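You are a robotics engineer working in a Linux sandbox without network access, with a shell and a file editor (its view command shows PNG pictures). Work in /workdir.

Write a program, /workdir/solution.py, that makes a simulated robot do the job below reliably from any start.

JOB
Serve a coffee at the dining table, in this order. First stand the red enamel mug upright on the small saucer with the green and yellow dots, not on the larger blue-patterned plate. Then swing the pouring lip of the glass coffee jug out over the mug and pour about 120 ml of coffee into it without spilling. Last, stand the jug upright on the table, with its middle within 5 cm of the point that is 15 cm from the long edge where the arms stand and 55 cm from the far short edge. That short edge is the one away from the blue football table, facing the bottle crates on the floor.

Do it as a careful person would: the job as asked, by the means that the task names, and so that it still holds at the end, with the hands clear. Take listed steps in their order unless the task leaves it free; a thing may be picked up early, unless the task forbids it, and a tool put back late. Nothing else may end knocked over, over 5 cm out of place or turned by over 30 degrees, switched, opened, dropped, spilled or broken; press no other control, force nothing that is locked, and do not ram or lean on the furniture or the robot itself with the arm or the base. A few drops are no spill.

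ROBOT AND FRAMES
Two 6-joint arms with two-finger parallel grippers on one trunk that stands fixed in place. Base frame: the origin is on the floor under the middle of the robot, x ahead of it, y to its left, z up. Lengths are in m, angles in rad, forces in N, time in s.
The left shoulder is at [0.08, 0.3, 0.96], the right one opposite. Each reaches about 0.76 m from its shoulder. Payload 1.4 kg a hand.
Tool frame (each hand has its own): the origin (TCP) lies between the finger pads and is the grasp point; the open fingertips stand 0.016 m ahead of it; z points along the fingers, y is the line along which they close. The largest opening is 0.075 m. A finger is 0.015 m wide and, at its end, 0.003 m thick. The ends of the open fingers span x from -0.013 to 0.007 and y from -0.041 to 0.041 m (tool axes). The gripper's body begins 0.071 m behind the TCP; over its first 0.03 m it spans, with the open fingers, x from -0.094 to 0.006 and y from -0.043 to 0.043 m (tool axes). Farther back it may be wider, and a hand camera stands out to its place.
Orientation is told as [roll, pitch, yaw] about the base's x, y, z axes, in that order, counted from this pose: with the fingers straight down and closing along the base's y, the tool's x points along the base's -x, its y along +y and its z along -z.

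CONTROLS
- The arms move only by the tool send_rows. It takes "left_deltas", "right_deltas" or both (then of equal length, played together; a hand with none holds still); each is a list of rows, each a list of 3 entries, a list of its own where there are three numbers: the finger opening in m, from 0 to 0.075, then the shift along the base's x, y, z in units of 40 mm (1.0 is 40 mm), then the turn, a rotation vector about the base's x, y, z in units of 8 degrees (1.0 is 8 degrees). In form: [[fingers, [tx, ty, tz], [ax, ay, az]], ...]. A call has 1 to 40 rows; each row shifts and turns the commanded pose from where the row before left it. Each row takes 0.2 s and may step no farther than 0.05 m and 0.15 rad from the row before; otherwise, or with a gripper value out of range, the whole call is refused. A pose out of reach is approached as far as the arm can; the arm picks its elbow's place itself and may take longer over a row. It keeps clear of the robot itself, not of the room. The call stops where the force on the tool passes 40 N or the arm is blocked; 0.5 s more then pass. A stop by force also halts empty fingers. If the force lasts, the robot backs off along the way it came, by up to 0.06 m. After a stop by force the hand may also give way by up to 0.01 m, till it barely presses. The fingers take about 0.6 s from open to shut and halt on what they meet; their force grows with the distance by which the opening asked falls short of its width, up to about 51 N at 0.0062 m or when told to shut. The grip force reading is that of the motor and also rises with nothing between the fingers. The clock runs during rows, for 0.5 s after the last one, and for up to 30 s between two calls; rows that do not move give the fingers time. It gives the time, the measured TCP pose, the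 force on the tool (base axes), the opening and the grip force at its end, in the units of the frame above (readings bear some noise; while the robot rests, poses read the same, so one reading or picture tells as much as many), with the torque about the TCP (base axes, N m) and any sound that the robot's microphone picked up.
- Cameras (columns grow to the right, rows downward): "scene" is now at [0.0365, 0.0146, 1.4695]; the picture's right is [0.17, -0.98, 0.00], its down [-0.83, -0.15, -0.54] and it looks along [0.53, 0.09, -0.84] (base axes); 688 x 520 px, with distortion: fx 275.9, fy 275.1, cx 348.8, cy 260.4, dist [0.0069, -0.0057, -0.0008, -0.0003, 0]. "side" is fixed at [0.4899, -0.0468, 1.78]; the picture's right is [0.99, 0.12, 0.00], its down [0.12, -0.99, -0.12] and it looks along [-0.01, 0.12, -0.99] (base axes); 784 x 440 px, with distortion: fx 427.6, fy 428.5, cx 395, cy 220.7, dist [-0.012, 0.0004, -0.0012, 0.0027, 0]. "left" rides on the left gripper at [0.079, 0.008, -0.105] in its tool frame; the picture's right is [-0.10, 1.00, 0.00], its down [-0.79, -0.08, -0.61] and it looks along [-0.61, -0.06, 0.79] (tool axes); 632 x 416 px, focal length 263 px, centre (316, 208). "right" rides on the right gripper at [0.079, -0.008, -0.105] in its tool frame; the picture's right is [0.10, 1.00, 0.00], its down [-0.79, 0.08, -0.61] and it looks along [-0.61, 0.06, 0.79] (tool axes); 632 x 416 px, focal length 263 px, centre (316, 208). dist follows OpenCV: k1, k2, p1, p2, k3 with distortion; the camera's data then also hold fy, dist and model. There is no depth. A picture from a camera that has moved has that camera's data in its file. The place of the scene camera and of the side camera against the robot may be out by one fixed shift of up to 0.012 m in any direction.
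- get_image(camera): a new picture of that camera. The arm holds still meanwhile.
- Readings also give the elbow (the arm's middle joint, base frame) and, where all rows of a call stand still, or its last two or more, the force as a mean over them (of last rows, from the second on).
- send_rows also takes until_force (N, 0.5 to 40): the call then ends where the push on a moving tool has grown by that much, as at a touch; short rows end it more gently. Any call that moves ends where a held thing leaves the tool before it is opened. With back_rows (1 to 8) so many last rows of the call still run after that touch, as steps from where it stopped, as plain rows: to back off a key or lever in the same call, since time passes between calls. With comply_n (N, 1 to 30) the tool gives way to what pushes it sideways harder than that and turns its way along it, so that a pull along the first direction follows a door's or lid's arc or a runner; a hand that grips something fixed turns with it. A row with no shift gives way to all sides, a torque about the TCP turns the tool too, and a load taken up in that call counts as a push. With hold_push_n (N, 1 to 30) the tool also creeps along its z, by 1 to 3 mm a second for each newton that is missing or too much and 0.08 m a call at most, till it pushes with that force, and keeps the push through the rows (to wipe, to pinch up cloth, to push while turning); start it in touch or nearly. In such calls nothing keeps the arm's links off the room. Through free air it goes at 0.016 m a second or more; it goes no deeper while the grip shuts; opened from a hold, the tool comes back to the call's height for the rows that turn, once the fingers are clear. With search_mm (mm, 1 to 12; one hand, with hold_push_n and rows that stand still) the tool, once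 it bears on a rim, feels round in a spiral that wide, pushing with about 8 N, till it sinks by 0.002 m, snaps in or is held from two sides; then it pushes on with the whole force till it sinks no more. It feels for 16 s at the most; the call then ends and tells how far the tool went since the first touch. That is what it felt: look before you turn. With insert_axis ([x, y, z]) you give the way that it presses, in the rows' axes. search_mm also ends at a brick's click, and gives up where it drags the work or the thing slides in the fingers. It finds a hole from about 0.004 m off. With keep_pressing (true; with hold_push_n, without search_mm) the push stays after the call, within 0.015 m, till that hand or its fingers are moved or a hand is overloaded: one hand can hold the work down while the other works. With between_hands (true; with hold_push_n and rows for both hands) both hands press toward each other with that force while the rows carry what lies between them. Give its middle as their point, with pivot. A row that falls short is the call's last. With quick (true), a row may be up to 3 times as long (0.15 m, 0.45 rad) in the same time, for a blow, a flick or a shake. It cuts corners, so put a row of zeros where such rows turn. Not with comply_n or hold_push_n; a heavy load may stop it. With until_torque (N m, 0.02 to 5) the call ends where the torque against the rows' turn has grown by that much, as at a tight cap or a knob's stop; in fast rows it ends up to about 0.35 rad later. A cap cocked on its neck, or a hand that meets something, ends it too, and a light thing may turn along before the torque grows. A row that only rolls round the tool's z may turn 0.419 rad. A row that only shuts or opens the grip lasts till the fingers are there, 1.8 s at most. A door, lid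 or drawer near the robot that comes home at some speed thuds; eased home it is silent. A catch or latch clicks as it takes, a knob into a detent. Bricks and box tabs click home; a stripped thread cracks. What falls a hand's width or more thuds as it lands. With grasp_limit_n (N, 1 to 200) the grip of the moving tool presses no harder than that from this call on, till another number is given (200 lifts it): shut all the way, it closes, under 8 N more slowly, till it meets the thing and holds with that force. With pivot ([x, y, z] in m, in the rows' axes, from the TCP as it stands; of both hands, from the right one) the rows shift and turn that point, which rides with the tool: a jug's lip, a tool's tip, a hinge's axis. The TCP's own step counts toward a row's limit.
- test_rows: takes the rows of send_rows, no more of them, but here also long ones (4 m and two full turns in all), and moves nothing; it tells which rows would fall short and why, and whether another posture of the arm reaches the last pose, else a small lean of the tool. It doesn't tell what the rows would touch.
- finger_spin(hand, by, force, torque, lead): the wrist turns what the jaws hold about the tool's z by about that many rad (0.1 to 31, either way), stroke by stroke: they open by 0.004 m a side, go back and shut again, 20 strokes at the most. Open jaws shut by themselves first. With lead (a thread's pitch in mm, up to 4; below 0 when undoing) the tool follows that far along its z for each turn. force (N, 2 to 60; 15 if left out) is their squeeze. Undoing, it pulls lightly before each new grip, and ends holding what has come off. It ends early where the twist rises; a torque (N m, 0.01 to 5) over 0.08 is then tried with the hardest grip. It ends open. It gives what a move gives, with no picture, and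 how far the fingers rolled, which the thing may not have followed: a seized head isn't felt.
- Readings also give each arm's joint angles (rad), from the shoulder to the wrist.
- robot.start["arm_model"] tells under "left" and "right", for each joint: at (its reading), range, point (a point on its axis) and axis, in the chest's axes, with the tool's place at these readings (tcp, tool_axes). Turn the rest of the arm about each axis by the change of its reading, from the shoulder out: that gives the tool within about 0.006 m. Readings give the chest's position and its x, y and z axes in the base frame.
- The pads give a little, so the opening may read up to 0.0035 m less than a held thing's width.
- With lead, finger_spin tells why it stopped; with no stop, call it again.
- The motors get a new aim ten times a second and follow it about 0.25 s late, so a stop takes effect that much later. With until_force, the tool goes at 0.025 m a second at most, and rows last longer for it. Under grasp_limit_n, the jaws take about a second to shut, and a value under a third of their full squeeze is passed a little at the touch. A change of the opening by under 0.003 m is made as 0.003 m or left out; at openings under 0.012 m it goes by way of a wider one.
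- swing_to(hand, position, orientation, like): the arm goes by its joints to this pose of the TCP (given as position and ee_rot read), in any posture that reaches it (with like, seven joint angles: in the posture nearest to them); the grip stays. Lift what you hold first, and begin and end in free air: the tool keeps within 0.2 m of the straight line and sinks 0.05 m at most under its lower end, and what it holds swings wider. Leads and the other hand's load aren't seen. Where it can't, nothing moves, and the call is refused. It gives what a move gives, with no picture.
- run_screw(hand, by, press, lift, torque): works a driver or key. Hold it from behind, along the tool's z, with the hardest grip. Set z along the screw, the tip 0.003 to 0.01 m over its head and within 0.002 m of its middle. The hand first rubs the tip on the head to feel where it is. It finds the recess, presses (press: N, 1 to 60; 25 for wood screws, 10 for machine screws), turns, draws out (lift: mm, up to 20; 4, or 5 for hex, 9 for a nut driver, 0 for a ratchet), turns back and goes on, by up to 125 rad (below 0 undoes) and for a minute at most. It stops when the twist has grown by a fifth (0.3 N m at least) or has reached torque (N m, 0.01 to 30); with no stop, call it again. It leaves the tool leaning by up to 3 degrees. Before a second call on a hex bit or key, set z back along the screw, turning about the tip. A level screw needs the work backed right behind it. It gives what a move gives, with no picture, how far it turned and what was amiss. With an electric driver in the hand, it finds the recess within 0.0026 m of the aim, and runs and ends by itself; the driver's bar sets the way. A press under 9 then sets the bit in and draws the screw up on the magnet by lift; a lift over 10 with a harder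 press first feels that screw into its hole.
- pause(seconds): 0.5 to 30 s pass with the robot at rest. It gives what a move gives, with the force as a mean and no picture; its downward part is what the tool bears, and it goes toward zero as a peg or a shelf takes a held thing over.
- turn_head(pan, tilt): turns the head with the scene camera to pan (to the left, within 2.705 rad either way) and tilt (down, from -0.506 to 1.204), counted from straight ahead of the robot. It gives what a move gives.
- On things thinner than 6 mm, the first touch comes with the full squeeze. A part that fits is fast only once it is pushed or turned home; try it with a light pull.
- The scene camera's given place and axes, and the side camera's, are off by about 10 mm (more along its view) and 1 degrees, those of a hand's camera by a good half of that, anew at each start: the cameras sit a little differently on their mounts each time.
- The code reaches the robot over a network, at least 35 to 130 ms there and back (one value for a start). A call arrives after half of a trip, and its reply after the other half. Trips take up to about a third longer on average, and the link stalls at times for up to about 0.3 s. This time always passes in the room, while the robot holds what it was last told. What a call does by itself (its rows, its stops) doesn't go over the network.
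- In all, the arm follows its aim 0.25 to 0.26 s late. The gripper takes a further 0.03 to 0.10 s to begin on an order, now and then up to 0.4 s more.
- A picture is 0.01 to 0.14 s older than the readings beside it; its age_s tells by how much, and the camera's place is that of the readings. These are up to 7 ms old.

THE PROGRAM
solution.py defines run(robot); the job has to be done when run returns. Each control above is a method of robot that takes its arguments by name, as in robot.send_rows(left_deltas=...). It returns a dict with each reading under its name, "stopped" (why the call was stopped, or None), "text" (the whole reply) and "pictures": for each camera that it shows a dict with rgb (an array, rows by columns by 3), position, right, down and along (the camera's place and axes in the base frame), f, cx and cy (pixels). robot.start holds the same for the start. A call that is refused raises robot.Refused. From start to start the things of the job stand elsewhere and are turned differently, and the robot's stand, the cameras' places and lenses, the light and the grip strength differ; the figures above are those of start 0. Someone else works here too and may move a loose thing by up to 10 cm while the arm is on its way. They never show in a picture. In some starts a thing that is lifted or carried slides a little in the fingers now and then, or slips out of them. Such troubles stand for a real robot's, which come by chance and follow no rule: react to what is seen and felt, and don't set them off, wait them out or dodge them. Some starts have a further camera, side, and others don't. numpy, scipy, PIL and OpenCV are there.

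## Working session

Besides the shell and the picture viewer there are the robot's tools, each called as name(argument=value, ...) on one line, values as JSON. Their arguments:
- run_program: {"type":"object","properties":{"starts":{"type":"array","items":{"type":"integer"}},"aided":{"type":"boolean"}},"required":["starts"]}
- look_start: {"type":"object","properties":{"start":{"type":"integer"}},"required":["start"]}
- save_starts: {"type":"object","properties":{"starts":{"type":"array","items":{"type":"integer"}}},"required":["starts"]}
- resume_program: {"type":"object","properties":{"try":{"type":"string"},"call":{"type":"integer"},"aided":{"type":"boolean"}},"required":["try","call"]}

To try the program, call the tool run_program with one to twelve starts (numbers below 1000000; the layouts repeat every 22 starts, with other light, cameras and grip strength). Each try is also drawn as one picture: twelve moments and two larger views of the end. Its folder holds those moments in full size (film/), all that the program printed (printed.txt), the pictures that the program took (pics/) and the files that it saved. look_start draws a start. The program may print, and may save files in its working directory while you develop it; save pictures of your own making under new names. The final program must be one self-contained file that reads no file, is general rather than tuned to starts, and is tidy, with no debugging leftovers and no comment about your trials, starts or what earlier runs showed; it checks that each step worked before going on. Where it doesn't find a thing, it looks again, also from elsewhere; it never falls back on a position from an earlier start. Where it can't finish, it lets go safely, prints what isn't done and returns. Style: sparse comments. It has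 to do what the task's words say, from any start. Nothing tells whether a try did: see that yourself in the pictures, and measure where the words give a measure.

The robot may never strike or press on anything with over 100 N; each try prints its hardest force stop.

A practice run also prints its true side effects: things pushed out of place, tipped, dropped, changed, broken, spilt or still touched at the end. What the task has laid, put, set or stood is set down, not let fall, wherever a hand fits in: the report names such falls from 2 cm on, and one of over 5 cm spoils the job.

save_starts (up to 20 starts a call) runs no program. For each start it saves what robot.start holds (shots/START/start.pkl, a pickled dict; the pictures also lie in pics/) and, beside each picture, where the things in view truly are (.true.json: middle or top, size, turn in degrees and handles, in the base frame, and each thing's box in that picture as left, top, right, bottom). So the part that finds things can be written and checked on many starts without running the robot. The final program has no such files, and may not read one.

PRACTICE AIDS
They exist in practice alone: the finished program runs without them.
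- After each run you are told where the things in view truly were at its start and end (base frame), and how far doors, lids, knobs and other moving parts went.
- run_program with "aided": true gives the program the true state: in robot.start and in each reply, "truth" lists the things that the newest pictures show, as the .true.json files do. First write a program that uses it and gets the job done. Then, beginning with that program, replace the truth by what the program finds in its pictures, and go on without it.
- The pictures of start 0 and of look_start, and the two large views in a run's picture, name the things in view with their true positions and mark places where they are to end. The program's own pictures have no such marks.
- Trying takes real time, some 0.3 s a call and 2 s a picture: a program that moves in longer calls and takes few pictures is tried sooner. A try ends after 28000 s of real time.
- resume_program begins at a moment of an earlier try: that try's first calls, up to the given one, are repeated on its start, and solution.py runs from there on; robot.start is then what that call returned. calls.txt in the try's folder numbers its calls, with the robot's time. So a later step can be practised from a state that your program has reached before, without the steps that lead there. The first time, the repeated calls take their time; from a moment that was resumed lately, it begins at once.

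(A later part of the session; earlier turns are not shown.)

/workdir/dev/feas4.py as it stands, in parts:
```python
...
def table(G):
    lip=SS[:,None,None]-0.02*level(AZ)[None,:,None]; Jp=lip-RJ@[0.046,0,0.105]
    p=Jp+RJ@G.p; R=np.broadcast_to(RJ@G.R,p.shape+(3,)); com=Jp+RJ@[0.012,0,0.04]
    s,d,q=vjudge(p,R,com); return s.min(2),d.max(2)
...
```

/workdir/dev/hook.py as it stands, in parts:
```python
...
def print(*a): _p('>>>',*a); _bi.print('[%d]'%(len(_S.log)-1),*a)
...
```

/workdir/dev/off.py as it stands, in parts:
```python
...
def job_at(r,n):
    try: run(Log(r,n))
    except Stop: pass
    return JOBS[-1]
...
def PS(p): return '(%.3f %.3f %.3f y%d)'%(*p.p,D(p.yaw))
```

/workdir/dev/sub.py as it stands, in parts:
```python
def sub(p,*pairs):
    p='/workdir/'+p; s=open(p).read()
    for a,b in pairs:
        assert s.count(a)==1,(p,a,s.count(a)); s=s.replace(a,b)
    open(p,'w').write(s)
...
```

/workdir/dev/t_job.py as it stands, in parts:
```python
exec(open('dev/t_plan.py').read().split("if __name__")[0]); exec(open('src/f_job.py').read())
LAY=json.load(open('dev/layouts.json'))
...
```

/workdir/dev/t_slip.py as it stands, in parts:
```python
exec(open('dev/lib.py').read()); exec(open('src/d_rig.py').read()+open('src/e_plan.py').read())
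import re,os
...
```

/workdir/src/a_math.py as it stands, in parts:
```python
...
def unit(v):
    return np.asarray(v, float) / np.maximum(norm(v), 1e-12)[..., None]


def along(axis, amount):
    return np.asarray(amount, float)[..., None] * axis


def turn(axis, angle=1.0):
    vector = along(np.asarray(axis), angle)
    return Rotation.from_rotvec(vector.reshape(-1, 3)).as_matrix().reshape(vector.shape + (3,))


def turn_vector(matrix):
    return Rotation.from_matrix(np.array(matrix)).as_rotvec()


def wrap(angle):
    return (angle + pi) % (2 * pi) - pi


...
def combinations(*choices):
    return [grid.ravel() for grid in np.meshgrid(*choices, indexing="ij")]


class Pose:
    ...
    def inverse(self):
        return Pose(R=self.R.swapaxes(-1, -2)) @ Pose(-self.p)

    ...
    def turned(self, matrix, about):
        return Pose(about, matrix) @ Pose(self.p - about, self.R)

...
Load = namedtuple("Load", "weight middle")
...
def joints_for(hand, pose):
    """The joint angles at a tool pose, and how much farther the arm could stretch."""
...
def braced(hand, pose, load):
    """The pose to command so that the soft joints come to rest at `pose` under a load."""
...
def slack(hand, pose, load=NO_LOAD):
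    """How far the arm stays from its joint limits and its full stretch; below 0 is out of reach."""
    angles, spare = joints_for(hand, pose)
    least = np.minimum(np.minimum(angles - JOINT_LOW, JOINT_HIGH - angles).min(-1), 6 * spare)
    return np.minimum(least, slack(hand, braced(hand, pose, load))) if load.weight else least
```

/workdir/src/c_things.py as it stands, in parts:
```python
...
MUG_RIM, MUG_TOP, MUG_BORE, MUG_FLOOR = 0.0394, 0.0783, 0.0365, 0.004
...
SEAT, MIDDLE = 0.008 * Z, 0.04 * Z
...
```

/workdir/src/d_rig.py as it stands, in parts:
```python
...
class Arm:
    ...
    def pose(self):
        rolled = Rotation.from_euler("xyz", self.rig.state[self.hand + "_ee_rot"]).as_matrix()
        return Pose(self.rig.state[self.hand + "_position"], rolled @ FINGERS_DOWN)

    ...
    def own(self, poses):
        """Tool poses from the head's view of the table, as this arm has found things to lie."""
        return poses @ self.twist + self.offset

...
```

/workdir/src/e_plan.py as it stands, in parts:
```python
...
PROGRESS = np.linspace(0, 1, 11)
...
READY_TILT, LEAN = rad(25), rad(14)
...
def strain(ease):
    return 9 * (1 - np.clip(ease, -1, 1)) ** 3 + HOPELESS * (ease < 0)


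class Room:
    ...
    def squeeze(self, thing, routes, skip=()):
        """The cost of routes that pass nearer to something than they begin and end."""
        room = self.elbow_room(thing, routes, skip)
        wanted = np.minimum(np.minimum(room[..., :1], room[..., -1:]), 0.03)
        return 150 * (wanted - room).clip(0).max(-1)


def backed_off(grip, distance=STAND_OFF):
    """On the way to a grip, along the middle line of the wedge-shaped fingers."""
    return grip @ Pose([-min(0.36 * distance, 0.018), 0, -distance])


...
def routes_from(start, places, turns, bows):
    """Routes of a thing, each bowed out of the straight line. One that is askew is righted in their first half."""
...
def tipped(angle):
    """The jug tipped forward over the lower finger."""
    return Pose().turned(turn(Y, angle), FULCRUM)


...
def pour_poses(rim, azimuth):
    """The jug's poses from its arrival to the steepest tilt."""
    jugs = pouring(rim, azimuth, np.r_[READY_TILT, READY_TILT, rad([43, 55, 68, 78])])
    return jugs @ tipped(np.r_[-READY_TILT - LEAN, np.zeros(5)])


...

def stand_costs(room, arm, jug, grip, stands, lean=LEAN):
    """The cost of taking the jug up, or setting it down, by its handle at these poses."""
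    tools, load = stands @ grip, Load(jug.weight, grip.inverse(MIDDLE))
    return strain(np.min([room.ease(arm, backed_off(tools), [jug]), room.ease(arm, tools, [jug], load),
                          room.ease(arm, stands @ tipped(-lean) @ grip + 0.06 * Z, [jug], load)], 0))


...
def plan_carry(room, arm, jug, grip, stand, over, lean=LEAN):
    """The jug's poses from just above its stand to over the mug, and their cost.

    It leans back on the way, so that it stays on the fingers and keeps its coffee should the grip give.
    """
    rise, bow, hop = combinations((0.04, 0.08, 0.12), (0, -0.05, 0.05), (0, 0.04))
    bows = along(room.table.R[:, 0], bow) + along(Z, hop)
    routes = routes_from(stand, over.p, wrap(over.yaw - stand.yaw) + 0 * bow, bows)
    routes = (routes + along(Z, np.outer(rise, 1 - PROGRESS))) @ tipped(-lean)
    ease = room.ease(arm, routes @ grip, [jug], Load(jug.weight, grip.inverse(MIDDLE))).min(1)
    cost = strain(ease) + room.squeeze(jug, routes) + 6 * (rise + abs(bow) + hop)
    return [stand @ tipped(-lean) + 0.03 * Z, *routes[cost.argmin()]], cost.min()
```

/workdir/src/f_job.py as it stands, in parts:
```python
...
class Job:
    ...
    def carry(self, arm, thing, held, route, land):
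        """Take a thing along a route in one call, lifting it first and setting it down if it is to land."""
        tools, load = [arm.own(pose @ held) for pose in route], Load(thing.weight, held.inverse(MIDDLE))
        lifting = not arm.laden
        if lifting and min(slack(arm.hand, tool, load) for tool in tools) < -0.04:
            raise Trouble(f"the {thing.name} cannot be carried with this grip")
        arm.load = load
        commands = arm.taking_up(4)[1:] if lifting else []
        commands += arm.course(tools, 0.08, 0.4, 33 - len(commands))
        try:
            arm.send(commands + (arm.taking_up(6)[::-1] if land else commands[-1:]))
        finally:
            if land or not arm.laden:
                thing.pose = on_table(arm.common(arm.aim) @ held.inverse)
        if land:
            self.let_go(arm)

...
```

```bash
cd /workdir; grep -v "  see\|  ml" runs/071_start112/trace.txt | cut -c1-190 | head -90
```

```text
[5 4s] mount left q0.93
[10 9s] mount right q0.92
[12 11s] table (0.864 -0.151 0.760 y-1 t0) q0.46
[13 11s] survey mug(0.553 0.252 0.760 y-174 t0) saucer(0.588 -0.093 0.760 y0 t0) jug(0.699 -0.278 0.760 y0 t0) goal [ 0.591 -0.315] depth 48.8
[13 11s] shift mug left cost 0.2 dip 42 head -16 -> (0.588 -0.093 0.768 y-174 t0) True
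[15 18s] >>> the mug has been moved
[18 25s] survey mug(0.581 0.175 0.760 y-174 t0) saucer(0.588 -0.093 0.760 y0 t0) jug(0.700 -0.278 0.760 y0 t0) goal [ 0.591 -0.315] depth 48.8
[18 25s] shift mug left cost 1.5 dip 42 head -12 -> (0.588 -0.093 0.768 y156 t0) True
[34 48s] took mug left w 0.0083 off [-6 -1  2] [-1.  0.  1.] offset [-22   0   4]
[35 54s] carried left w 0.0079 err [ 3  0 11] [-1. -1.  1.] gap 7 F [-0.9, 1.2, -1.5]
[46 80s] survey mug(0.593 -0.100 0.768 y159 t0) saucer(0.587 -0.091 0.760 y0 t0) jug(0.700 -0.278 0.760 y0 t0) goal [ 0.591 -0.315] depth 48.7
[46 80s] plan right cost 6.2 az 51 dip 7
[46 80s] shift jug right cost 1.8 dip 41 head 1 -> (0.667 -0.397 0.760 y20 t0) True
[61 102s] took jug right w 0.0073 off [ 4 -5  0] [-0.  1.  1.] offset [-4 15 17]
[64 112s] carried right w 0.0363 err [ 2  1 -6] [ 0.  0. -0.] gap 6 F [5.4, -1.1, 0.6]
[66 116s] survey mug(0.593 -0.100 0.768 y159 t0) saucer(0.587 -0.091 0.760 y0 t0) jug(0.661 -0.384 0.760 y15 t0) goal [ 0.591 -0.315] depth 48.5
[66 116s] plan right cost 5.6 az 54 dip 7
[80 137s] took jug right w 0.0155 off [1 3 0] [ 1. -3. -1.] offset [-15   6  24]
[80 137s] >>> the jug cannot be carried with this grip
[84 146s] survey mug(0.593 -0.100 0.768 y159 t0) saucer(0.587 -0.092 0.760 y0 t0) jug(0.660 -0.384 0.760 y15 t0) goal [ 0.591 -0.315] depth 48.8
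[84 146s] plan right cost 5.6 az 54 dip 7
[98 168s] took jug right w 0.0149 off [ 1  3 -1] [ 1. -2. -1.] offset [-14   6  23]
[98 168s] >>> the jug cannot be carried with this grip
[102 177s] survey mug(0.593 -0.100 0.768 y159 t0) saucer(0.587 -0.092 0.760 y0 t0) jug(0.659 -0.384 0.760 y15 t0) goal [ 0.591 -0.315] depth 48.6
[102 177s] plan right cost 5.8 az 54 dip 7
[102 177s] shift jug right cost 1.9 dip 41 head -24 -> (0.692 -0.265 0.760 y50 t0) True
[117 199s] took jug right w 0.0083 off [ 3 -7  0] [0. 1. 0.] offset [ 0  9 13]
[120 208s] carried right w 0.036 err [ 0  2 -6] [-0.  1. -0.] gap 6 F [5.8, 0.2, -0.4]
[122 212s] survey mug(0.593 -0.100 0.768 y159 t0) saucer(0.587 -0.092 0.760 y0 t0) jug(0.691 -0.264 0.760 y44 t0) goal [ 0.591 -0.315] depth 50.3
[122 212s] plan right cost 5.8 az 51 dip 7
[135 232s] took jug right w 0.0155 off [2 3 0] [ 1. -2. -1.] offset [-16   6  27]
[135 232s] >>> the jug cannot be carried with this grip
[139 241s] survey mug(0.593 -0.100 0.768 y159 t0) saucer(0.587 -0.092 0.760 y0 t0) jug(0.692 -0.266 0.760 y45 t0) goal [ 0.591 -0.315] depth 48.2
[139 241s] plan right cost 5.8 az 54 dip 7
[153 261s] took jug right w 0.0152 off [ 1  3 -3] [-1. -5. -0.] offset [-21   7  27]
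[153 261s] >>> the jug cannot be carried with this grip
[157 271s] survey mug(0.593 -0.100 0.768 y159 t0) saucer(0.587 -0.092 0.760 y0 t0) jug(0.689 -0.267 0.760 y42 t0) goal [ 0.591 -0.315] depth 48.2
[157 271s] plan right cost 5.8 az 54 dip 7
[157 271s] shift jug right cost 1.4 dip 41 head 3 -> (0.689 -0.267 0.760 y80 t0) True
[171 292s] took jug right w 0.0079 off [ 3 -7 -1] [ 0.  1. -0.] offset [-9 15 15]
[174 301s] carried right w 0.0356 err [ 1  2 -6] [-0.  1. -1.] gap 7 F [5.7, 0.2, -0.7]
[176 305s] survey mug(0.593 -0.100 0.768 y159 t0) saucer(0.587 -0.092 0.760 y0 t0) jug(0.682 -0.254 0.760 y72 t0) goal [ 0.591 -0.315] depth 48.5
[176 305s] plan right cost 5.7 az 54 dip 7
[189 325s] took jug right w 0.0152 off [2 3 0] [ 1. -2. -1.] offset [-18   5  26]
[189 325s] >>> the jug cannot be carried with this grip
[193 335s] survey mug(0.593 -0.100 0.768 y159 t0) saucer(0.587 -0.091 0.760 y0 t0) jug(0.681 -0.256 0.760 y69 t0) goal [ 0.591 -0.315] depth 48.8
[193 335s] plan right cost 6.8 az 54 dip 7
[208 357s] took jug right w 0.0152 off [ 0  4 -2] [-1. -4. -1.] offset [-20   3  26]
[208 357s] >>> the jug cannot be carried with this grip
[212 366s] survey mug(0.593 -0.100 0.768 y159 t0) saucer(0.587 -0.091 0.760 y0 t0) jug(0.680 -0.260 0.760 y66 t0) goal [ 0.591 -0.315] depth 48.1
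[212 366s] plan right cost 8.0 az 54 dip 7
[212 366s] shift jug right cost 1.7 dip 41 head 17 -> (0.680 -0.260 0.760 y100 t0) True
[227 388s] took jug right w 0.0086 off [ 1 -7  2] [0. 0. 1.] offset [-9 14 15]
[230 398s] carried right w 0.0356 err [ 2  0 -7] [-0.  1. -0.] gap 7 F [6.1, -0.9, 0.7]
[232 402s] survey mug(0.593 -0.100 0.768 y159 t0) saucer(0.587 -0.091 0.760 y0 t0) jug(0.673 -0.245 0.760 y99 t0) goal [ 0.591 -0.315] depth 48.6
[232 402s] plan right cost 7.9 az 54 dip 7
[243 420s] took jug right w 0.0152 off [ 2  3 -2] [-0. -2. -2.] offset [-20   3  21]
[244 427s] carried right w 0.0152 err [5 2 2] [ 1. -0.  0.] gap 61 F [4.7, 1.5, -8.8]
[247 436s]   lip q0.54 [ -1 -14 104] tilt 29.5 guess 24.5 true [ -1  -7 107] tilt 31
[249 440s]   lip q0.60 [-8 -5 92] tilt 40.1 guess 40.0 true [-8 -2 93] tilt 42
[251 442s]   lip q0.63 [-5 -3 88] tilt 39.5 guess 39.7 true [-5  0 88] tilt 41
[253 444s]   lip q0.66 [-4 -5 79] tilt 39.3 guess 39.7 true [-5 -1 80] tilt 41
[253 444s] dose 75.0 had 0.0 onset 52.3 rest 40.7 felt 34.7 seen 39.3 true 41 w 0.0152 gap 42 az 54 slack 0.14
[255 450s]   lip q0.63 [ 1 -2 76] tilt 40.0 guess 39.6 true [ 0  0 76] tilt 42
[257 452s]   lip q0.64 [ -7 -13  60] tilt 46.7 guess 46.8 true [-11 -11  58] tilt 48
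[259 454s]   lip q0.65 [-3 -8 68] tilt 46.2 guess 46.4 true [-7 -7 65] tilt 48
[259 454s] dose 41.0 had 78.7 onset 59.5 rest 47.5 felt 41.5 seen 46.2 true 48 w 0.0152 gap 46 az 54 slack 0.12
[266 481s] carried right w 0.036 err [ 0  1 -6] [ 0.  0. -0.] gap 6 F [3.6, -0.1, -2.9]
[268 487s] survey mug(0.593 -0.100 0.768 y159 t0) saucer(0.587 -0.091 0.760 y0 t0) jug(0.584 -0.295 0.760 y110 t0) goal [ 0.591 -0.315] depth 35.8
[268 487s] >>> END cpu 88 ml [0, 79] 126
```

```bash
cd /workdir; cat > dev/t_j4.py <<'EOF'
import sys
exec(open('dev/off.py').read())
_pc=plan_carry; REC=[]
def plan_carry(room,arm,jug,grip,stand,over,lean=LEAN):
    r=_pc(room,arm,jug,grip,stand,over,lean); REC.append((arm,grip,stand,over,r,arm.twist,arm.offset.copy())); return r
j=job_at(sys.argv[1],int(sys.argv[2]))
for arm,grip,stand,over,(route,cost),tw,off in REC[-2:]:
    arm.twist,arm.offset=tw,off
    print('cost %.1f'%cost,'twist',np.round(np.degrees(turn_vector(tw.R)),1),'off',off,'over',PS(over))
    load=Load(8.2,grip.inverse(MIDDLE))
    for p in route[::3]+route[-1:]:
        t=arm.own(p@grip); a,s=joints_for(arm.hand,t); b,s2=joints_for(arm.hand,braced(arm.hand,t,load))
        print('  ',PS(p),a,b,'%.3f'%s2,'slack %.3f'%slack(arm.hand,t,load))
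    rim=j.mug.pose(MUG_TOP*Z)
    for az in range(36,80,6):
        tools=arm.own(pour_poses(rim,rad(az))@grip)
        print('   az',az,slack(arm.hand,tools,load))
EOF
python3 dev/t_j4.py runs/071_start112 80; python3 dev/t_j4.py runs/071_start109 117
```

```text
the mug has been moved
the jug cannot be carried with this grip
cost 0.3 twist [0. 0. 0.] off [-0.002  0.008  0.008] over (0.563 -0.142 0.911 y54)
   (0.680 -0.379 0.806 y15) [ 0.075  0.966  1.824 -1.203  2.465 -1.277] [ 0.075  0.907  1.787 -1.344  2.466 -1.251] 0.147 slack 0.186
   (0.659 -0.328 0.838 y23) [ 0.146  0.801  2.001 -1.216  2.4   -1.279] [ 0.146  0.744  1.963 -1.362  2.401 -1.253] 0.180 slack 0.168
   (0.628 -0.252 0.872 y35) [ 0.26   0.613  2.181 -1.209  2.31  -1.281] [ 0.26   0.559  2.142 -1.361  2.311 -1.254] 0.216 slack 0.169
   (0.596 -0.176 0.905 y46) [ 0.382  0.444  2.278 -1.138  2.227 -1.282] [ 0.382  0.391  2.237 -1.294  2.228 -1.256] 0.236 slack 0.236
   (0.574 -0.126 0.927 y54) [ 0.465  0.346  2.3   -1.062  2.174 -1.283] [ 0.465  0.294  2.256 -1.221  2.175 -1.257] 0.241 slack 0.309
   az 36 [ 0.408  0.386  0.369  0.361  0.127 -0.203]
   az 42 [0.365 0.518 0.462 0.424 0.297 0.074]
   az 48 [0.332 0.497 0.396 0.343 0.305 0.238]
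   az 54 [0.309 0.405 0.264 0.184 0.118 0.082]
   az 60 [ 0.296  0.331  0.157  0.055 -0.038 -0.097]
   az 66 [ 0.293  0.269  0.068 -0.053 -0.168 -0.246]
   az 72 [ 0.3    0.214 -0.009 -0.144 -0.277 -0.371]
   az 78 [ 0.317  0.163 -0.078 -0.225 -0.372 -0.478]
cost 1.5 twist [ 3.6 -3.2  7.4] off [-0.015  0.006  0.024] over (0.563 -0.142 0.911 y54)
   (0.680 -0.379 0.806 y15) [ 0.063  0.961  1.947 -1.443  2.427 -1.192] [ 0.063  0.903  1.911 -1.59   2.42  -1.163] 0.170 slack -0.060
   (0.659 -0.328 0.926 y23) [ 0.133  0.509  2.118 -1.154  2.361 -1.182] [ 0.133  0.453  2.075 -1.305  2.355 -1.153] 0.202 slack 0.225
   (0.628 -0.252 0.952 y35) [ 0.246  0.331  2.254 -1.105  2.271 -1.17 ] [ 0.246  0.278  2.21  -1.262  2.266 -1.141] 0.231 slack 0.268
   (0.596 -0.176 0.945 y46) [ 0.369  0.283  2.363 -1.16   2.19  -1.161] [ 0.369  0.232  2.319 -1.321  2.186 -1.132] 0.255 slack 0.209
   (0.574 -0.126 0.927 y54) [ 0.452  0.318  2.417 -1.246  2.137 -1.156] [ 0.452  0.268  2.374 -1.41   2.134 -1.127] 0.267 slack 0.120
   az 36 [0.125 0.414 0.396 0.389 0.313 0.074]
   az 42 [0.127 0.565 0.512 0.474 0.434 0.233]
   az 48 [0.124 0.598 0.495 0.438 0.394 0.375]
   az 54 [0.12  0.524 0.38  0.297 0.227 0.188]
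   az 60 [0.121 0.464 0.287 0.182 0.088 0.029]
   az 66 [ 0.129  0.413  0.209  0.086 -0.03  -0.105]
   az 72 [ 0.143  0.367  0.14   0.002 -0.13  -0.22 ]
   az 78 [ 0.164  0.325  0.077 -0.073 -0.218 -0.319]
the left arm stopped: stopped in row 19 (left hand): the held thing left the tool; the commanded pose is now the measured one
the right arm stopped: stopped in row 10 (right hand): the held thing left the tool; the commanded pose is now the measured one
cost 65.9 twist [ 3.  -0.7  4.2] off [-0.018 -0.012  0.021] over (0.523 0.014 0.911 y57)
   (0.794 -0.234 0.806 y30) [ 0.22   1.317  1.201 -1.177  2.367 -1.436] [ 0.22   1.247  1.157 -1.322  2.351 -1.41 ] 0.053 slack 0.208
   (0.742 -0.181 0.862 y35) [ 0.315  1.02   1.585 -1.265  2.367 -1.436] [ 0.315  0.955  1.543 -1.41   2.351 -1.41 ] 0.106 slack 0.120
   (0.664 -0.102 0.912 y44) [ 0.486  0.738  1.913 -1.317  2.396 -1.446] [ 0.486  0.679  1.872 -1.46   2.379 -1.42 ] 0.162 slack 0.070
   (0.586 -0.023 0.929 y52) [ 0.691  0.599  2.094 -1.379  2.458 -1.47 ] [ 0.691  0.545  2.056 -1.517  2.438 -1.444] 0.198 slack 0.013
   (0.534 0.030 0.927 y57) [ 0.842  0.577  2.155 -1.436  2.512 -1.494] [ 0.842  0.525  2.117 -1.569  2.49  -1.469] 0.211 slack -0.039
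   az 36 [-0.532  0.066  0.153  0.132 -0.257 -0.393]
   az 42 [-0.249  0.196  0.22   0.253  0.087 -0.172]
   az 48 [-0.116  0.339  0.326  0.325  0.28   0.052]
   az 54 [-0.055  0.421  0.378  0.353  0.333  0.224]
   az 60 [-0.028  0.353  0.251  0.192  0.142  0.115]
   az 66 [-0.015  0.304  0.157  0.069 -0.01  -0.059]
   az 72 [-0.006  0.266  0.083 -0.028 -0.133 -0.201]
   az 78 [ 0.003  0.234  0.022 -0.108 -0.234 -0.32 ]
cost 65.9 twist [ 3.  -0.7  4.2] off [-0.018 -0.012  0.021] over (0.523 0.014 0.911 y57)
   (0.790 -0.229 0.806 y40) [ 0.171  1.251  1.34  -1.213  2.148 -1.375] [ 0.171  1.181  1.296 -1.37   2.139 -1.35 ] 0.070 slack 0.160
   (0.739 -0.177 0.862 y43) [ 0.272  0.975  1.673 -1.275  2.189 -1.385] [ 0.272  0.91   1.63  -1.431  2.179 -1.359] 0.120 slack 0.099
   (0.662 -0.099 0.912 y49) [ 0.457  0.708  1.963 -1.313  2.283 -1.41 ] [ 0.457  0.649  1.921 -1.463  2.27  -1.384] 0.172 slack 0.067
   (0.585 -0.022 0.929 y54) [ 0.68   0.585  2.115 -1.372  2.413 -1.452] [ 0.68   0.531  2.076 -1.514  2.396 -1.427] 0.202 slack 0.016
   (0.534 0.030 0.927 y57) [ 0.842  0.577  2.155 -1.436  2.512 -1.494] [ 0.842  0.525  2.117 -1.569  2.49  -1.469] 0.211 slack -0.039
   az 36 [-0.532  0.066  0.153  0.132 -0.257 -0.393]
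   az 42 [-0.249  0.196  0.22   0.253  0.087 -0.172]
   az 48 [-0.116  0.339  0.326  0.325  0.28   0.052]
   az 54 [-0.055  0.421  0.378  0.353  0.333  0.224]
   az 60 [-0.028  0.353  0.251  0.192  0.142  0.115]
   az 66 [-0.015  0.304  0.157  0.069 -0.01  -0.059]
   az 72 [-0.006  0.266  0.083 -0.028 -0.133 -0.201]
   az 78 [ 0.003  0.234  0.022 -0.108 -0.234 -0.32 ]
```

```bash
cd /workdir; rm -rf old/src8; cp -r src old/src8; cat dev/sub.py; python3 - <<'EOF'
exec(open('dev/sub.py').read())
sub('src/e_plan.py',
('''def stand_costs(room, arm, jug, grip, stands, lean=LEAN):
    """The cost of taking the jug up, or setting it down, by its handle at these poses."""
    tools, load = stands @ grip, Load(jug.weight, grip.inverse(MIDDLE))
    return strain(np.min([room.ease(arm, backed_off(tools), [jug]), room.ease(arm, tools, [jug], load),
                          room.ease(arm, stands @ tipped(-lean) @ grip + 0.06 * Z, [jug], load)], 0))
''','''def leaned(grip, lean, dip):
    """The jug leaned back in the hand, with the fingers dipped to spare the wrist."""
    return tipped(-lean).turned(turn(unit(np.cross(Z, grip.up)), dip), grip.p)


def stand_costs(room, arm, jug, grip, stands, lean=LEAN):
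    """The cost of taking the jug up, or setting it down, by its handle at these poses."""
    tools, load = stands @ grip, Load(jug.weight, grip.inverse(MIDDLE))
    lifted = (stands + 0.03 * Z) @ leaned(grip, lean, rad(3)) @ grip
    return strain(np.min([room.ease(arm, backed_off(tools), [jug]), room.ease(arm, tools, [jug], load),
                          room.ease(arm, lifted, [jug], load)], 0))
'''),
('''    rise, bow, hop = combinations((0.04, 0.08, 0.12), (0, -0.05, 0.05), (0, 0.04))
    bows = along(room.table.R[:, 0], bow) + along(Z, hop)
    routes = routes_from(stand, over.p, wrap(over.yaw - stand.yaw) + 0 * bow, bows)
    routes = (routes + along(Z, np.outer(rise, 1 - PROGRESS))) @ tipped(-lean)
    ease = room.ease(arm, routes @ grip, [jug], Load(jug.weight, grip.inverse(MIDDLE))).min(1)
    cost = strain(ease) + room.squeeze(jug, routes) + 6 * (rise + abs(bow) + hop)
    return [stand @ tipped(-lean) + 0.03 * Z, *routes[cost.argmin()]], cost.min()
''','''    rise, bow, hop, dip = combinations((0.04, 0.08, 0.12), (0, -0.05, 0.05), (0, 0.04), rad([0, 3, 6, 9]))
    bows = along(room.table.R[:, 0], bow) + along(Z, hop)
    routes = routes_from(stand, over.p, wrap(over.yaw - stand.yaw) + 0 * bow, bows)[:, [0, *range(len(PROGRESS))]]
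    heights = np.c_[0.03 + 0 * rise, np.outer(rise, 1 - PROGRESS)]
    routes = (routes + along(Z, heights)) @ leaned(grip, lean, dip)[:, None]
    ease = room.ease(arm, routes @ grip, [jug], Load(jug.weight, grip.inverse(MIDDLE))).min(1)
    cost = strain(ease) + room.squeeze(jug, routes[:, 1:]) + 6 * (rise + abs(bow) + hop) + 12 * dip
    return routes[cost.argmin()], cost.min()
'''))
sub('src/f_job.py',
("for tool in tools) < -0.04:","for tool in tools) < -0.025:"))
EOF
cat dev/t_job.py; python3 dev/t_j4.py runs/071_start112 80 | grep -v "az "; python3 dev/t_j4.py runs/071_start109 117 | grep -v "az "
```

```text
def sub(p,*pairs):
    p='/workdir/'+p; s=open(p).read()
    for a,b in pairs:
        assert s.count(a)==1,(p,a,s.count(a)); s=s.replace(a,b)
    open(p,'w').write(s)
def cut(p,a,b,new):
    p='/workdir/'+p; s=open(p).read(); i=s.index(a); j=s.index(b,i+1) if b else len(s)
    open(p,'w').write(s[:i]+new+s[j:])
exec(open('dev/t_plan.py').read().split("if __name__")[0]); exec(open('src/f_job.py').read())
LAY=json.load(open('dev/layouts.json'))
def D(x): return int(round(np.degrees(x)))
def PS(p): return '(%.2f %.2f %d)'%(*p.p[:2],D(p.yaw))
for r in sorted(glob.glob('runs/006_*'))+['runs/005_start0']:
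    if len(sys.argv)>1 and r.split('start')[1] not in sys.argv[1:]: continue
    rig,room,things,v=setup(r); job=Job(Fake(rig.state)); job.rig=rig; job.room=room; job.table=room.table; job.things=job.mug,job.saucer,job.jug=things; job.strokes=0
    print('==',r[14:],'mug',PS(job.mug.pose),'sau',PS(job.saucer.pose),'jug',PS(job.jug.pose))
    def shift(thing,s,onto=False):
        print('  shift',thing.name,s.arm.hand,'cost %.1f'%s.cost,'dip',D(np.arcsin(-s.grip.up[2])),'head',D(heading((thing.pose@s.grip).up)),'->',PS(s.route[-1]),s.whole,'%.1fs'%(time.time()-t0)); thing.pose=s.route[-1]
    job.shift=shift
    class Done(Exception): pass
    def take(arm,thing,grip,*a): return grip
    def carry(arm,thing,held,route,land):
        print('  carry',arm.hand,'from',PS(route[0]),'%.2f'%(route[0].p[2]-.76),'to',PS(route[-1]),'slack %.2f'%min(slack(arm.hand,p@held) for p in route),'%.1fs'%(time.time()-t0)); job.landed=route[-1]; arm.load=NO_LOAD if land else Load(8.2,held.inverse(MIDDLE))
    def pour(plan,held,ready):
        rim=job.mug.pose(MUG_TOP*Z); w,c=watch_pour(room,plan.arm,job.jug,rim,plan.grip,plan.azimuth); cam=w(rig.other(plan.arm).mount.p)-rim
        print('  pour',plan.arm.hand,'cost %.1f'%plan.cost,'az',D(plan.azimuth),'dip',D(np.arcsin(-plan.grip.up[2])),'watch %.1f'%c,'at',D(heading(cam)),'el',D(np.arcsin(cam[2]/norm(cam))),'d %.2f'%norm(cam)); job.served=True; plan.arm.aim=ready@held
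    job.take=take; job.carry=carry; job.pour=pour; job.in_hand=lambda a,h:h; job.travel=lambda *a:0; Arm.width=0.015; job.let_go=lambda a:0
    for a in rig.arms: a.gripped=1; a.move=lambda *x,**k:0
    try:
      for w in (job.place_mug,job.serve,job.place_jug):
        for _ in range(7):
            t0=time.time()
            job.landed=None; done=w()
            if job.landed: job.jug.pose=job.landed
            if done: break
    except Trouble as e: print('  TROUBLE',e)
the mug has been moved
cost 1.5 twist [ 3.6 -3.2  7.4] off [-0.015  0.006  0.024] over (0.563 -0.142 0.911 y54)
the left arm stopped: stopped in row 19 (left hand): the held thing left the tool; the commanded pose is now the measured one
the right arm stopped: stopped in row 10 (right hand): the held thing left the tool; the commanded pose is now the measured one
cost 1.7 twist [ 3.  -0.7  4.2] off [-0.018 -0.012  0.021] over (0.523 0.014 0.911 y57)Traceback (most recent call last):
  File "/workdir/dev/t_j4.py", line 11, in <module>
    for p in route[::3]+route[-1:]:
             ~~~~~~~~~~^~~~~~~~~~~
  File "<string>", line 94, in __add__
TypeError: unsupported operand type(s) for +: 'float' and 'Pose'
Traceback (most recent call last):
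  File "/workdir/dev/t_j4.py", line 11, in <module>
    for p in route[::3]+route[-1:]:
             ~~~~~~~~~~^~~~~~~~~~~
  File "<string>", line 94, in __add__
TypeError: unsupported operand type(s) for +: 'float' and 'Pose'
```

```bash
cd /workdir; sed -i 's/for p in route\[::3\]+route\[-1:\]:/for p in route[[0,1,4,8,11]]:/' dev/t_j4.py; python3 dev/t_j4.py runs/071_start112 80 | grep -v "az "; python3 dev/t_j4.py runs/071_start109 117 | grep -v "az "
```

```text
the mug has been moved
cost 1.5 twist [ 3.6 -3.2  7.4] off [-0.015  0.006  0.024] over (0.563 -0.142 0.911 y54)
   (0.677 -0.336 0.804 y9) [ 0.181  0.892  1.887 -1.136  2.634 -1.043] [ 0.181  0.836  1.852 -1.265  2.641 -1.014] 0.159 slack 0.265
   (0.677 -0.336 0.814 y9) [ 0.181  0.861  1.893 -1.11   2.634 -1.043] [ 0.181  0.805  1.857 -1.239  2.641 -1.014] 0.160 slack 0.291
   (0.644 -0.272 0.847 y22) [ 0.262  0.655  2.135 -1.161  2.486 -1.061] [ 0.262  0.601  2.098 -1.303  2.49  -1.032] 0.207 slack 0.227
   (0.600 -0.187 0.892 y40) [ 0.372  0.396  2.33  -1.108  2.288 -1.076] [ 0.372  0.345  2.289 -1.263  2.291 -1.047] 0.248 slack 0.267
   (0.566 -0.125 0.925 y53) [ 0.453  0.223  2.387 -0.998  2.139 -1.085] [ 0.453  0.173  2.343 -1.159  2.14  -1.056] 0.260 slack 0.371
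cost 1.1 twist [ 3.6 -3.2  7.4] off [-0.015  0.006  0.024] over (0.563 -0.142 0.911 y54)
   (0.707 -0.420 0.805 y9) [-0.002  0.989  1.762 -1.207  2.452 -1.13 ] [-0.002  0.927  1.724 -1.352  2.45  -1.101] 0.136 slack 0.178
   (0.707 -0.420 0.815 y9) [-0.002  0.958  1.77  -1.184  2.452 -1.13 ] [-0.002  0.897  1.731 -1.329  2.45  -1.101] 0.137 slack 0.201
   (0.667 -0.331 0.881 y23) [ 0.115  0.62   2.091 -1.163  2.339 -1.126] [ 0.115  0.563  2.05  -1.316  2.337 -1.097] 0.197 slack 0.214
   (0.612 -0.213 0.925 y40) [ 0.299  0.334  2.314 -1.099  2.216 -1.122] [ 0.299  0.282  2.271 -1.258  2.215 -1.093] 0.244 slack 0.272
   (0.570 -0.126 0.926 y53) [ 0.453  0.268  2.405 -1.122  2.139 -1.12 ] [ 0.453  0.218  2.362 -1.285  2.139 -1.091] 0.264 slack 0.245
the left arm stopped: stopped in row 19 (left hand): the held thing left the tool; the commanded pose is now the measured one
the right arm stopped: stopped in row 10 (right hand): the held thing left the tool; the commanded pose is now the measured one
cost 1.7 twist [ 3.  -0.7  4.2] off [-0.018 -0.012  0.021] over (0.523 0.014 0.911 y57)
   (0.757 -0.230 0.804 y29) [ 0.235  1.133  1.476 -1.12   2.393 -1.331] [ 0.235  1.067  1.434 -1.264  2.387 -1.306] 0.089 slack 0.266
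   (0.757 -0.230 0.814 y29) [ 0.235  1.105  1.486 -1.102  2.393 -1.331] [ 0.235  1.039  1.444 -1.246  2.387 -1.306] 0.091 slack 0.284
   (0.687 -0.151 0.847 y37) [ 0.387  0.865  1.84  -1.217  2.403 -1.332] [ 0.387  0.805  1.801 -1.361  2.397 -1.307] 0.149 slack 0.169
   (0.595 -0.047 0.892 y48) [ 0.636  0.612  2.098 -1.229  2.463 -1.34 ] [ 0.636  0.558  2.059 -1.368  2.457 -1.315] 0.199 slack 0.162
   (0.526 0.031 0.925 y56) [ 0.846  0.473  2.153 -1.154  2.532 -1.351] [ 0.846  0.422  2.114 -1.287  2.524 -1.326] 0.210 slack 0.243
cost 1.6 twist [ 3.  -0.7  4.2] off [-0.018 -0.012  0.021] over (0.523 0.014 0.911 y57)
   (0.787 -0.270 0.804 y29) [ 0.149  1.198  1.321 -1.024  2.307 -1.321] [ 0.149  1.129  1.277 -1.174  2.303 -1.296] 0.068 slack 0.356
   (0.787 -0.270 0.814 y29) [ 0.149  1.171  1.332 -1.008  2.307 -1.321] [ 0.149  1.102  1.288 -1.157  2.303 -1.296] 0.069 slack 0.373
   (0.709 -0.179 0.847 y37) [ 0.314  0.889  1.783 -1.179  2.33  -1.324] [ 0.314  0.827  1.743 -1.327  2.326 -1.298] 0.139 slack 0.203
   (0.604 -0.059 0.892 y48) [ 0.598  0.612  2.095 -1.223  2.426 -1.335] [ 0.598  0.558  2.056 -1.364  2.42  -1.31 ] 0.198 slack 0.166
   (0.526 0.031 0.925 y56) [ 0.846  0.473  2.153 -1.154  2.532 -1.351] [ 0.846  0.422  2.114 -1.287  2.524 -1.326] 0.210 slack 0.243
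```

```bash
cd /workdir; python3 dev/t_job.py > /tmp/job_d.txt 2>&1; diff <(sed 's/ [0-9.]*s$//' /tmp/job_c.txt) <(sed 's/ [0-9.]*s$//' /tmp/job_d.txt) | head -80; grep -c shift /tmp/job_c.txt /tmp/job_d.txt; grep TROUBLE /tmp/job_d.txt
```

```text
2,4c2,4
<   shift mug left cost 0.2 dip 50 head 8 -> (0.54 0.09 -15) True
<   shift jug right cost 3.0 dip 48 head 77 -> (0.62 -0.07 130) True
<   carry right from (0.61 -0.06 130) 0.05 to (0.52 0.06 63) slack 0.26
---
>   shift mug left cost 0.1 dip 50 head -18 -> (0.54 0.09 -15) True
>   shift jug right cost 3.0 dip 48 head 67 -> (0.62 -0.07 130) True
>   carry right from (0.61 -0.06 129) 0.05 to (0.52 0.06 62) slack 0.34
6c6
<   carry right from (0.52 0.06 63) 0.17 to (0.62 -0.28 110) slack 0.10
---
>   carry right from (0.52 0.06 62) 0.17 to (0.62 -0.28 110) slack 0.23
8c8
<   shift mug left cost 0.3 dip 50 head -16 -> (0.43 0.09 42) True
---
>   shift mug left cost 0.3 dip 50 head -30 -> (0.43 0.09 42) True
14,15c14,15
<   shift mug left cost 0.3 dip 50 head -52 -> (0.52 -0.01 171) True
<   shift jug right cost 2.0 dip 48 head 75 -> (0.62 -0.19 110) True
---
>   shift mug left cost 0.3 dip 50 head -62 -> (0.52 -0.01 171) True
>   shift jug right cost 2.0 dip 56 head 40 -> (0.62 -0.19 110) True
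18c18
<   carry right from (0.51 -0.04 63) 0.17 to (0.57 -0.36 90) slack 0.15
---
>   carry right from (0.50 -0.04 62) 0.17 to (0.57 -0.36 90) slack 0.28
20c20
<   shift mug left cost 0.2 dip 50 head -17 -> (0.54 -0.02 -165) True
---
>   shift mug left cost 0.2 dip 50 head 33 -> (0.54 -0.02 -165) True
24c24
<   carry right from (0.53 -0.05 60) 0.17 to (0.60 -0.35 90) slack 0.23
---
>   carry right from (0.52 -0.05 59) 0.17 to (0.61 -0.36 10) slack 0.34
35c35
<   carry right from (0.56 -0.11 54) 0.17 to (0.60 -0.32 10) slack 0.19
---
>   carry right from (0.56 -0.11 53) 0.17 to (0.60 -0.32 10) slack 0.37
37,38c37,38
<   shift mug right cost 0.0 dip 50 head -12 -> (0.50 -0.18 0) True
<   shift jug right cost 8.2 dip 48 head -94 -> (0.60 -0.40 52) False
---
>   shift mug right cost 0.0 dip 50 head 2 -> (0.50 -0.18 0) True
>   shift jug right cost 8.2 dip 56 head -99 -> (0.60 -0.40 52) False
42c42
<   carry right from (0.48 -0.20 48) 0.17 to (0.54 -0.37 90) slack 0.11
---
>   carry right from (0.48 -0.20 47) 0.17 to (0.54 -0.37 90) slack 0.25
45,46c45,46
<   shift jug right cost 6.9 dip 48 head -68 -> (0.63 -0.20 40) True
<   carry right from (0.65 -0.18 40) 0.05 to (0.53 -0.06 60) slack 0.19
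---
>   shift jug right cost 5.9 dip 48 head -68 -> (0.63 -0.20 40) True
>   carry right from (0.64 -0.18 39) 0.05 to (0.53 -0.06 59) slack 0.30
48c48
<   carry right from (0.53 -0.06 60) 0.17 to (0.60 -0.30 10) slack 0.21
---
>   carry right from (0.53 -0.06 59) 0.17 to (0.60 -0.30 10) slack 0.33
56c56
<   shift mug left cost 0.3 dip 50 head 10 -> (0.55 0.12 -3) True
---
>   shift mug left cost 0.2 dip 50 head -60 -> (0.55 0.12 -3) True
62c62
<   shift mug left cost 0.1 dip 50 head 12 -> (0.52 0.09 9) True
---
>   shift mug left cost 0.1 dip 50 head 26 -> (0.52 0.09 9) True
64c64
<   carry right from (0.59 -0.03 130) 0.05 to (0.51 0.06 63) slack 0.23
---
>   carry right from (0.59 -0.03 129) 0.05 to (0.50 0.06 62) slack 0.31
66,67c66,67
<   carry right from (0.51 0.06 63) 0.17 to (0.72 -0.34 20) slack 0.23
<   shift jug right cost 2.7 dip 41 head 11 -> (0.60 -0.26 20) True
---
>   carry right from (0.50 0.06 62) 0.17 to (0.69 -0.34 10) slack 0.30
>   shift jug right cost 1.0 dip 41 head 11 -> (0.60 -0.26 10) True
70,71c70,71
<   shift jug right cost 6.6 dip 41 head -26 -> (0.60 -0.19 -138) False
<   shift jug right cost 1.2 dip 48 head -43 -> (0.60 -0.19 -90) True
---
/tmp/job_c.txt:27
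/tmp/job_d.txt:27
```

```bash
cd /workdir; ./mk dev/hook.py
```

```text
(no output)
```

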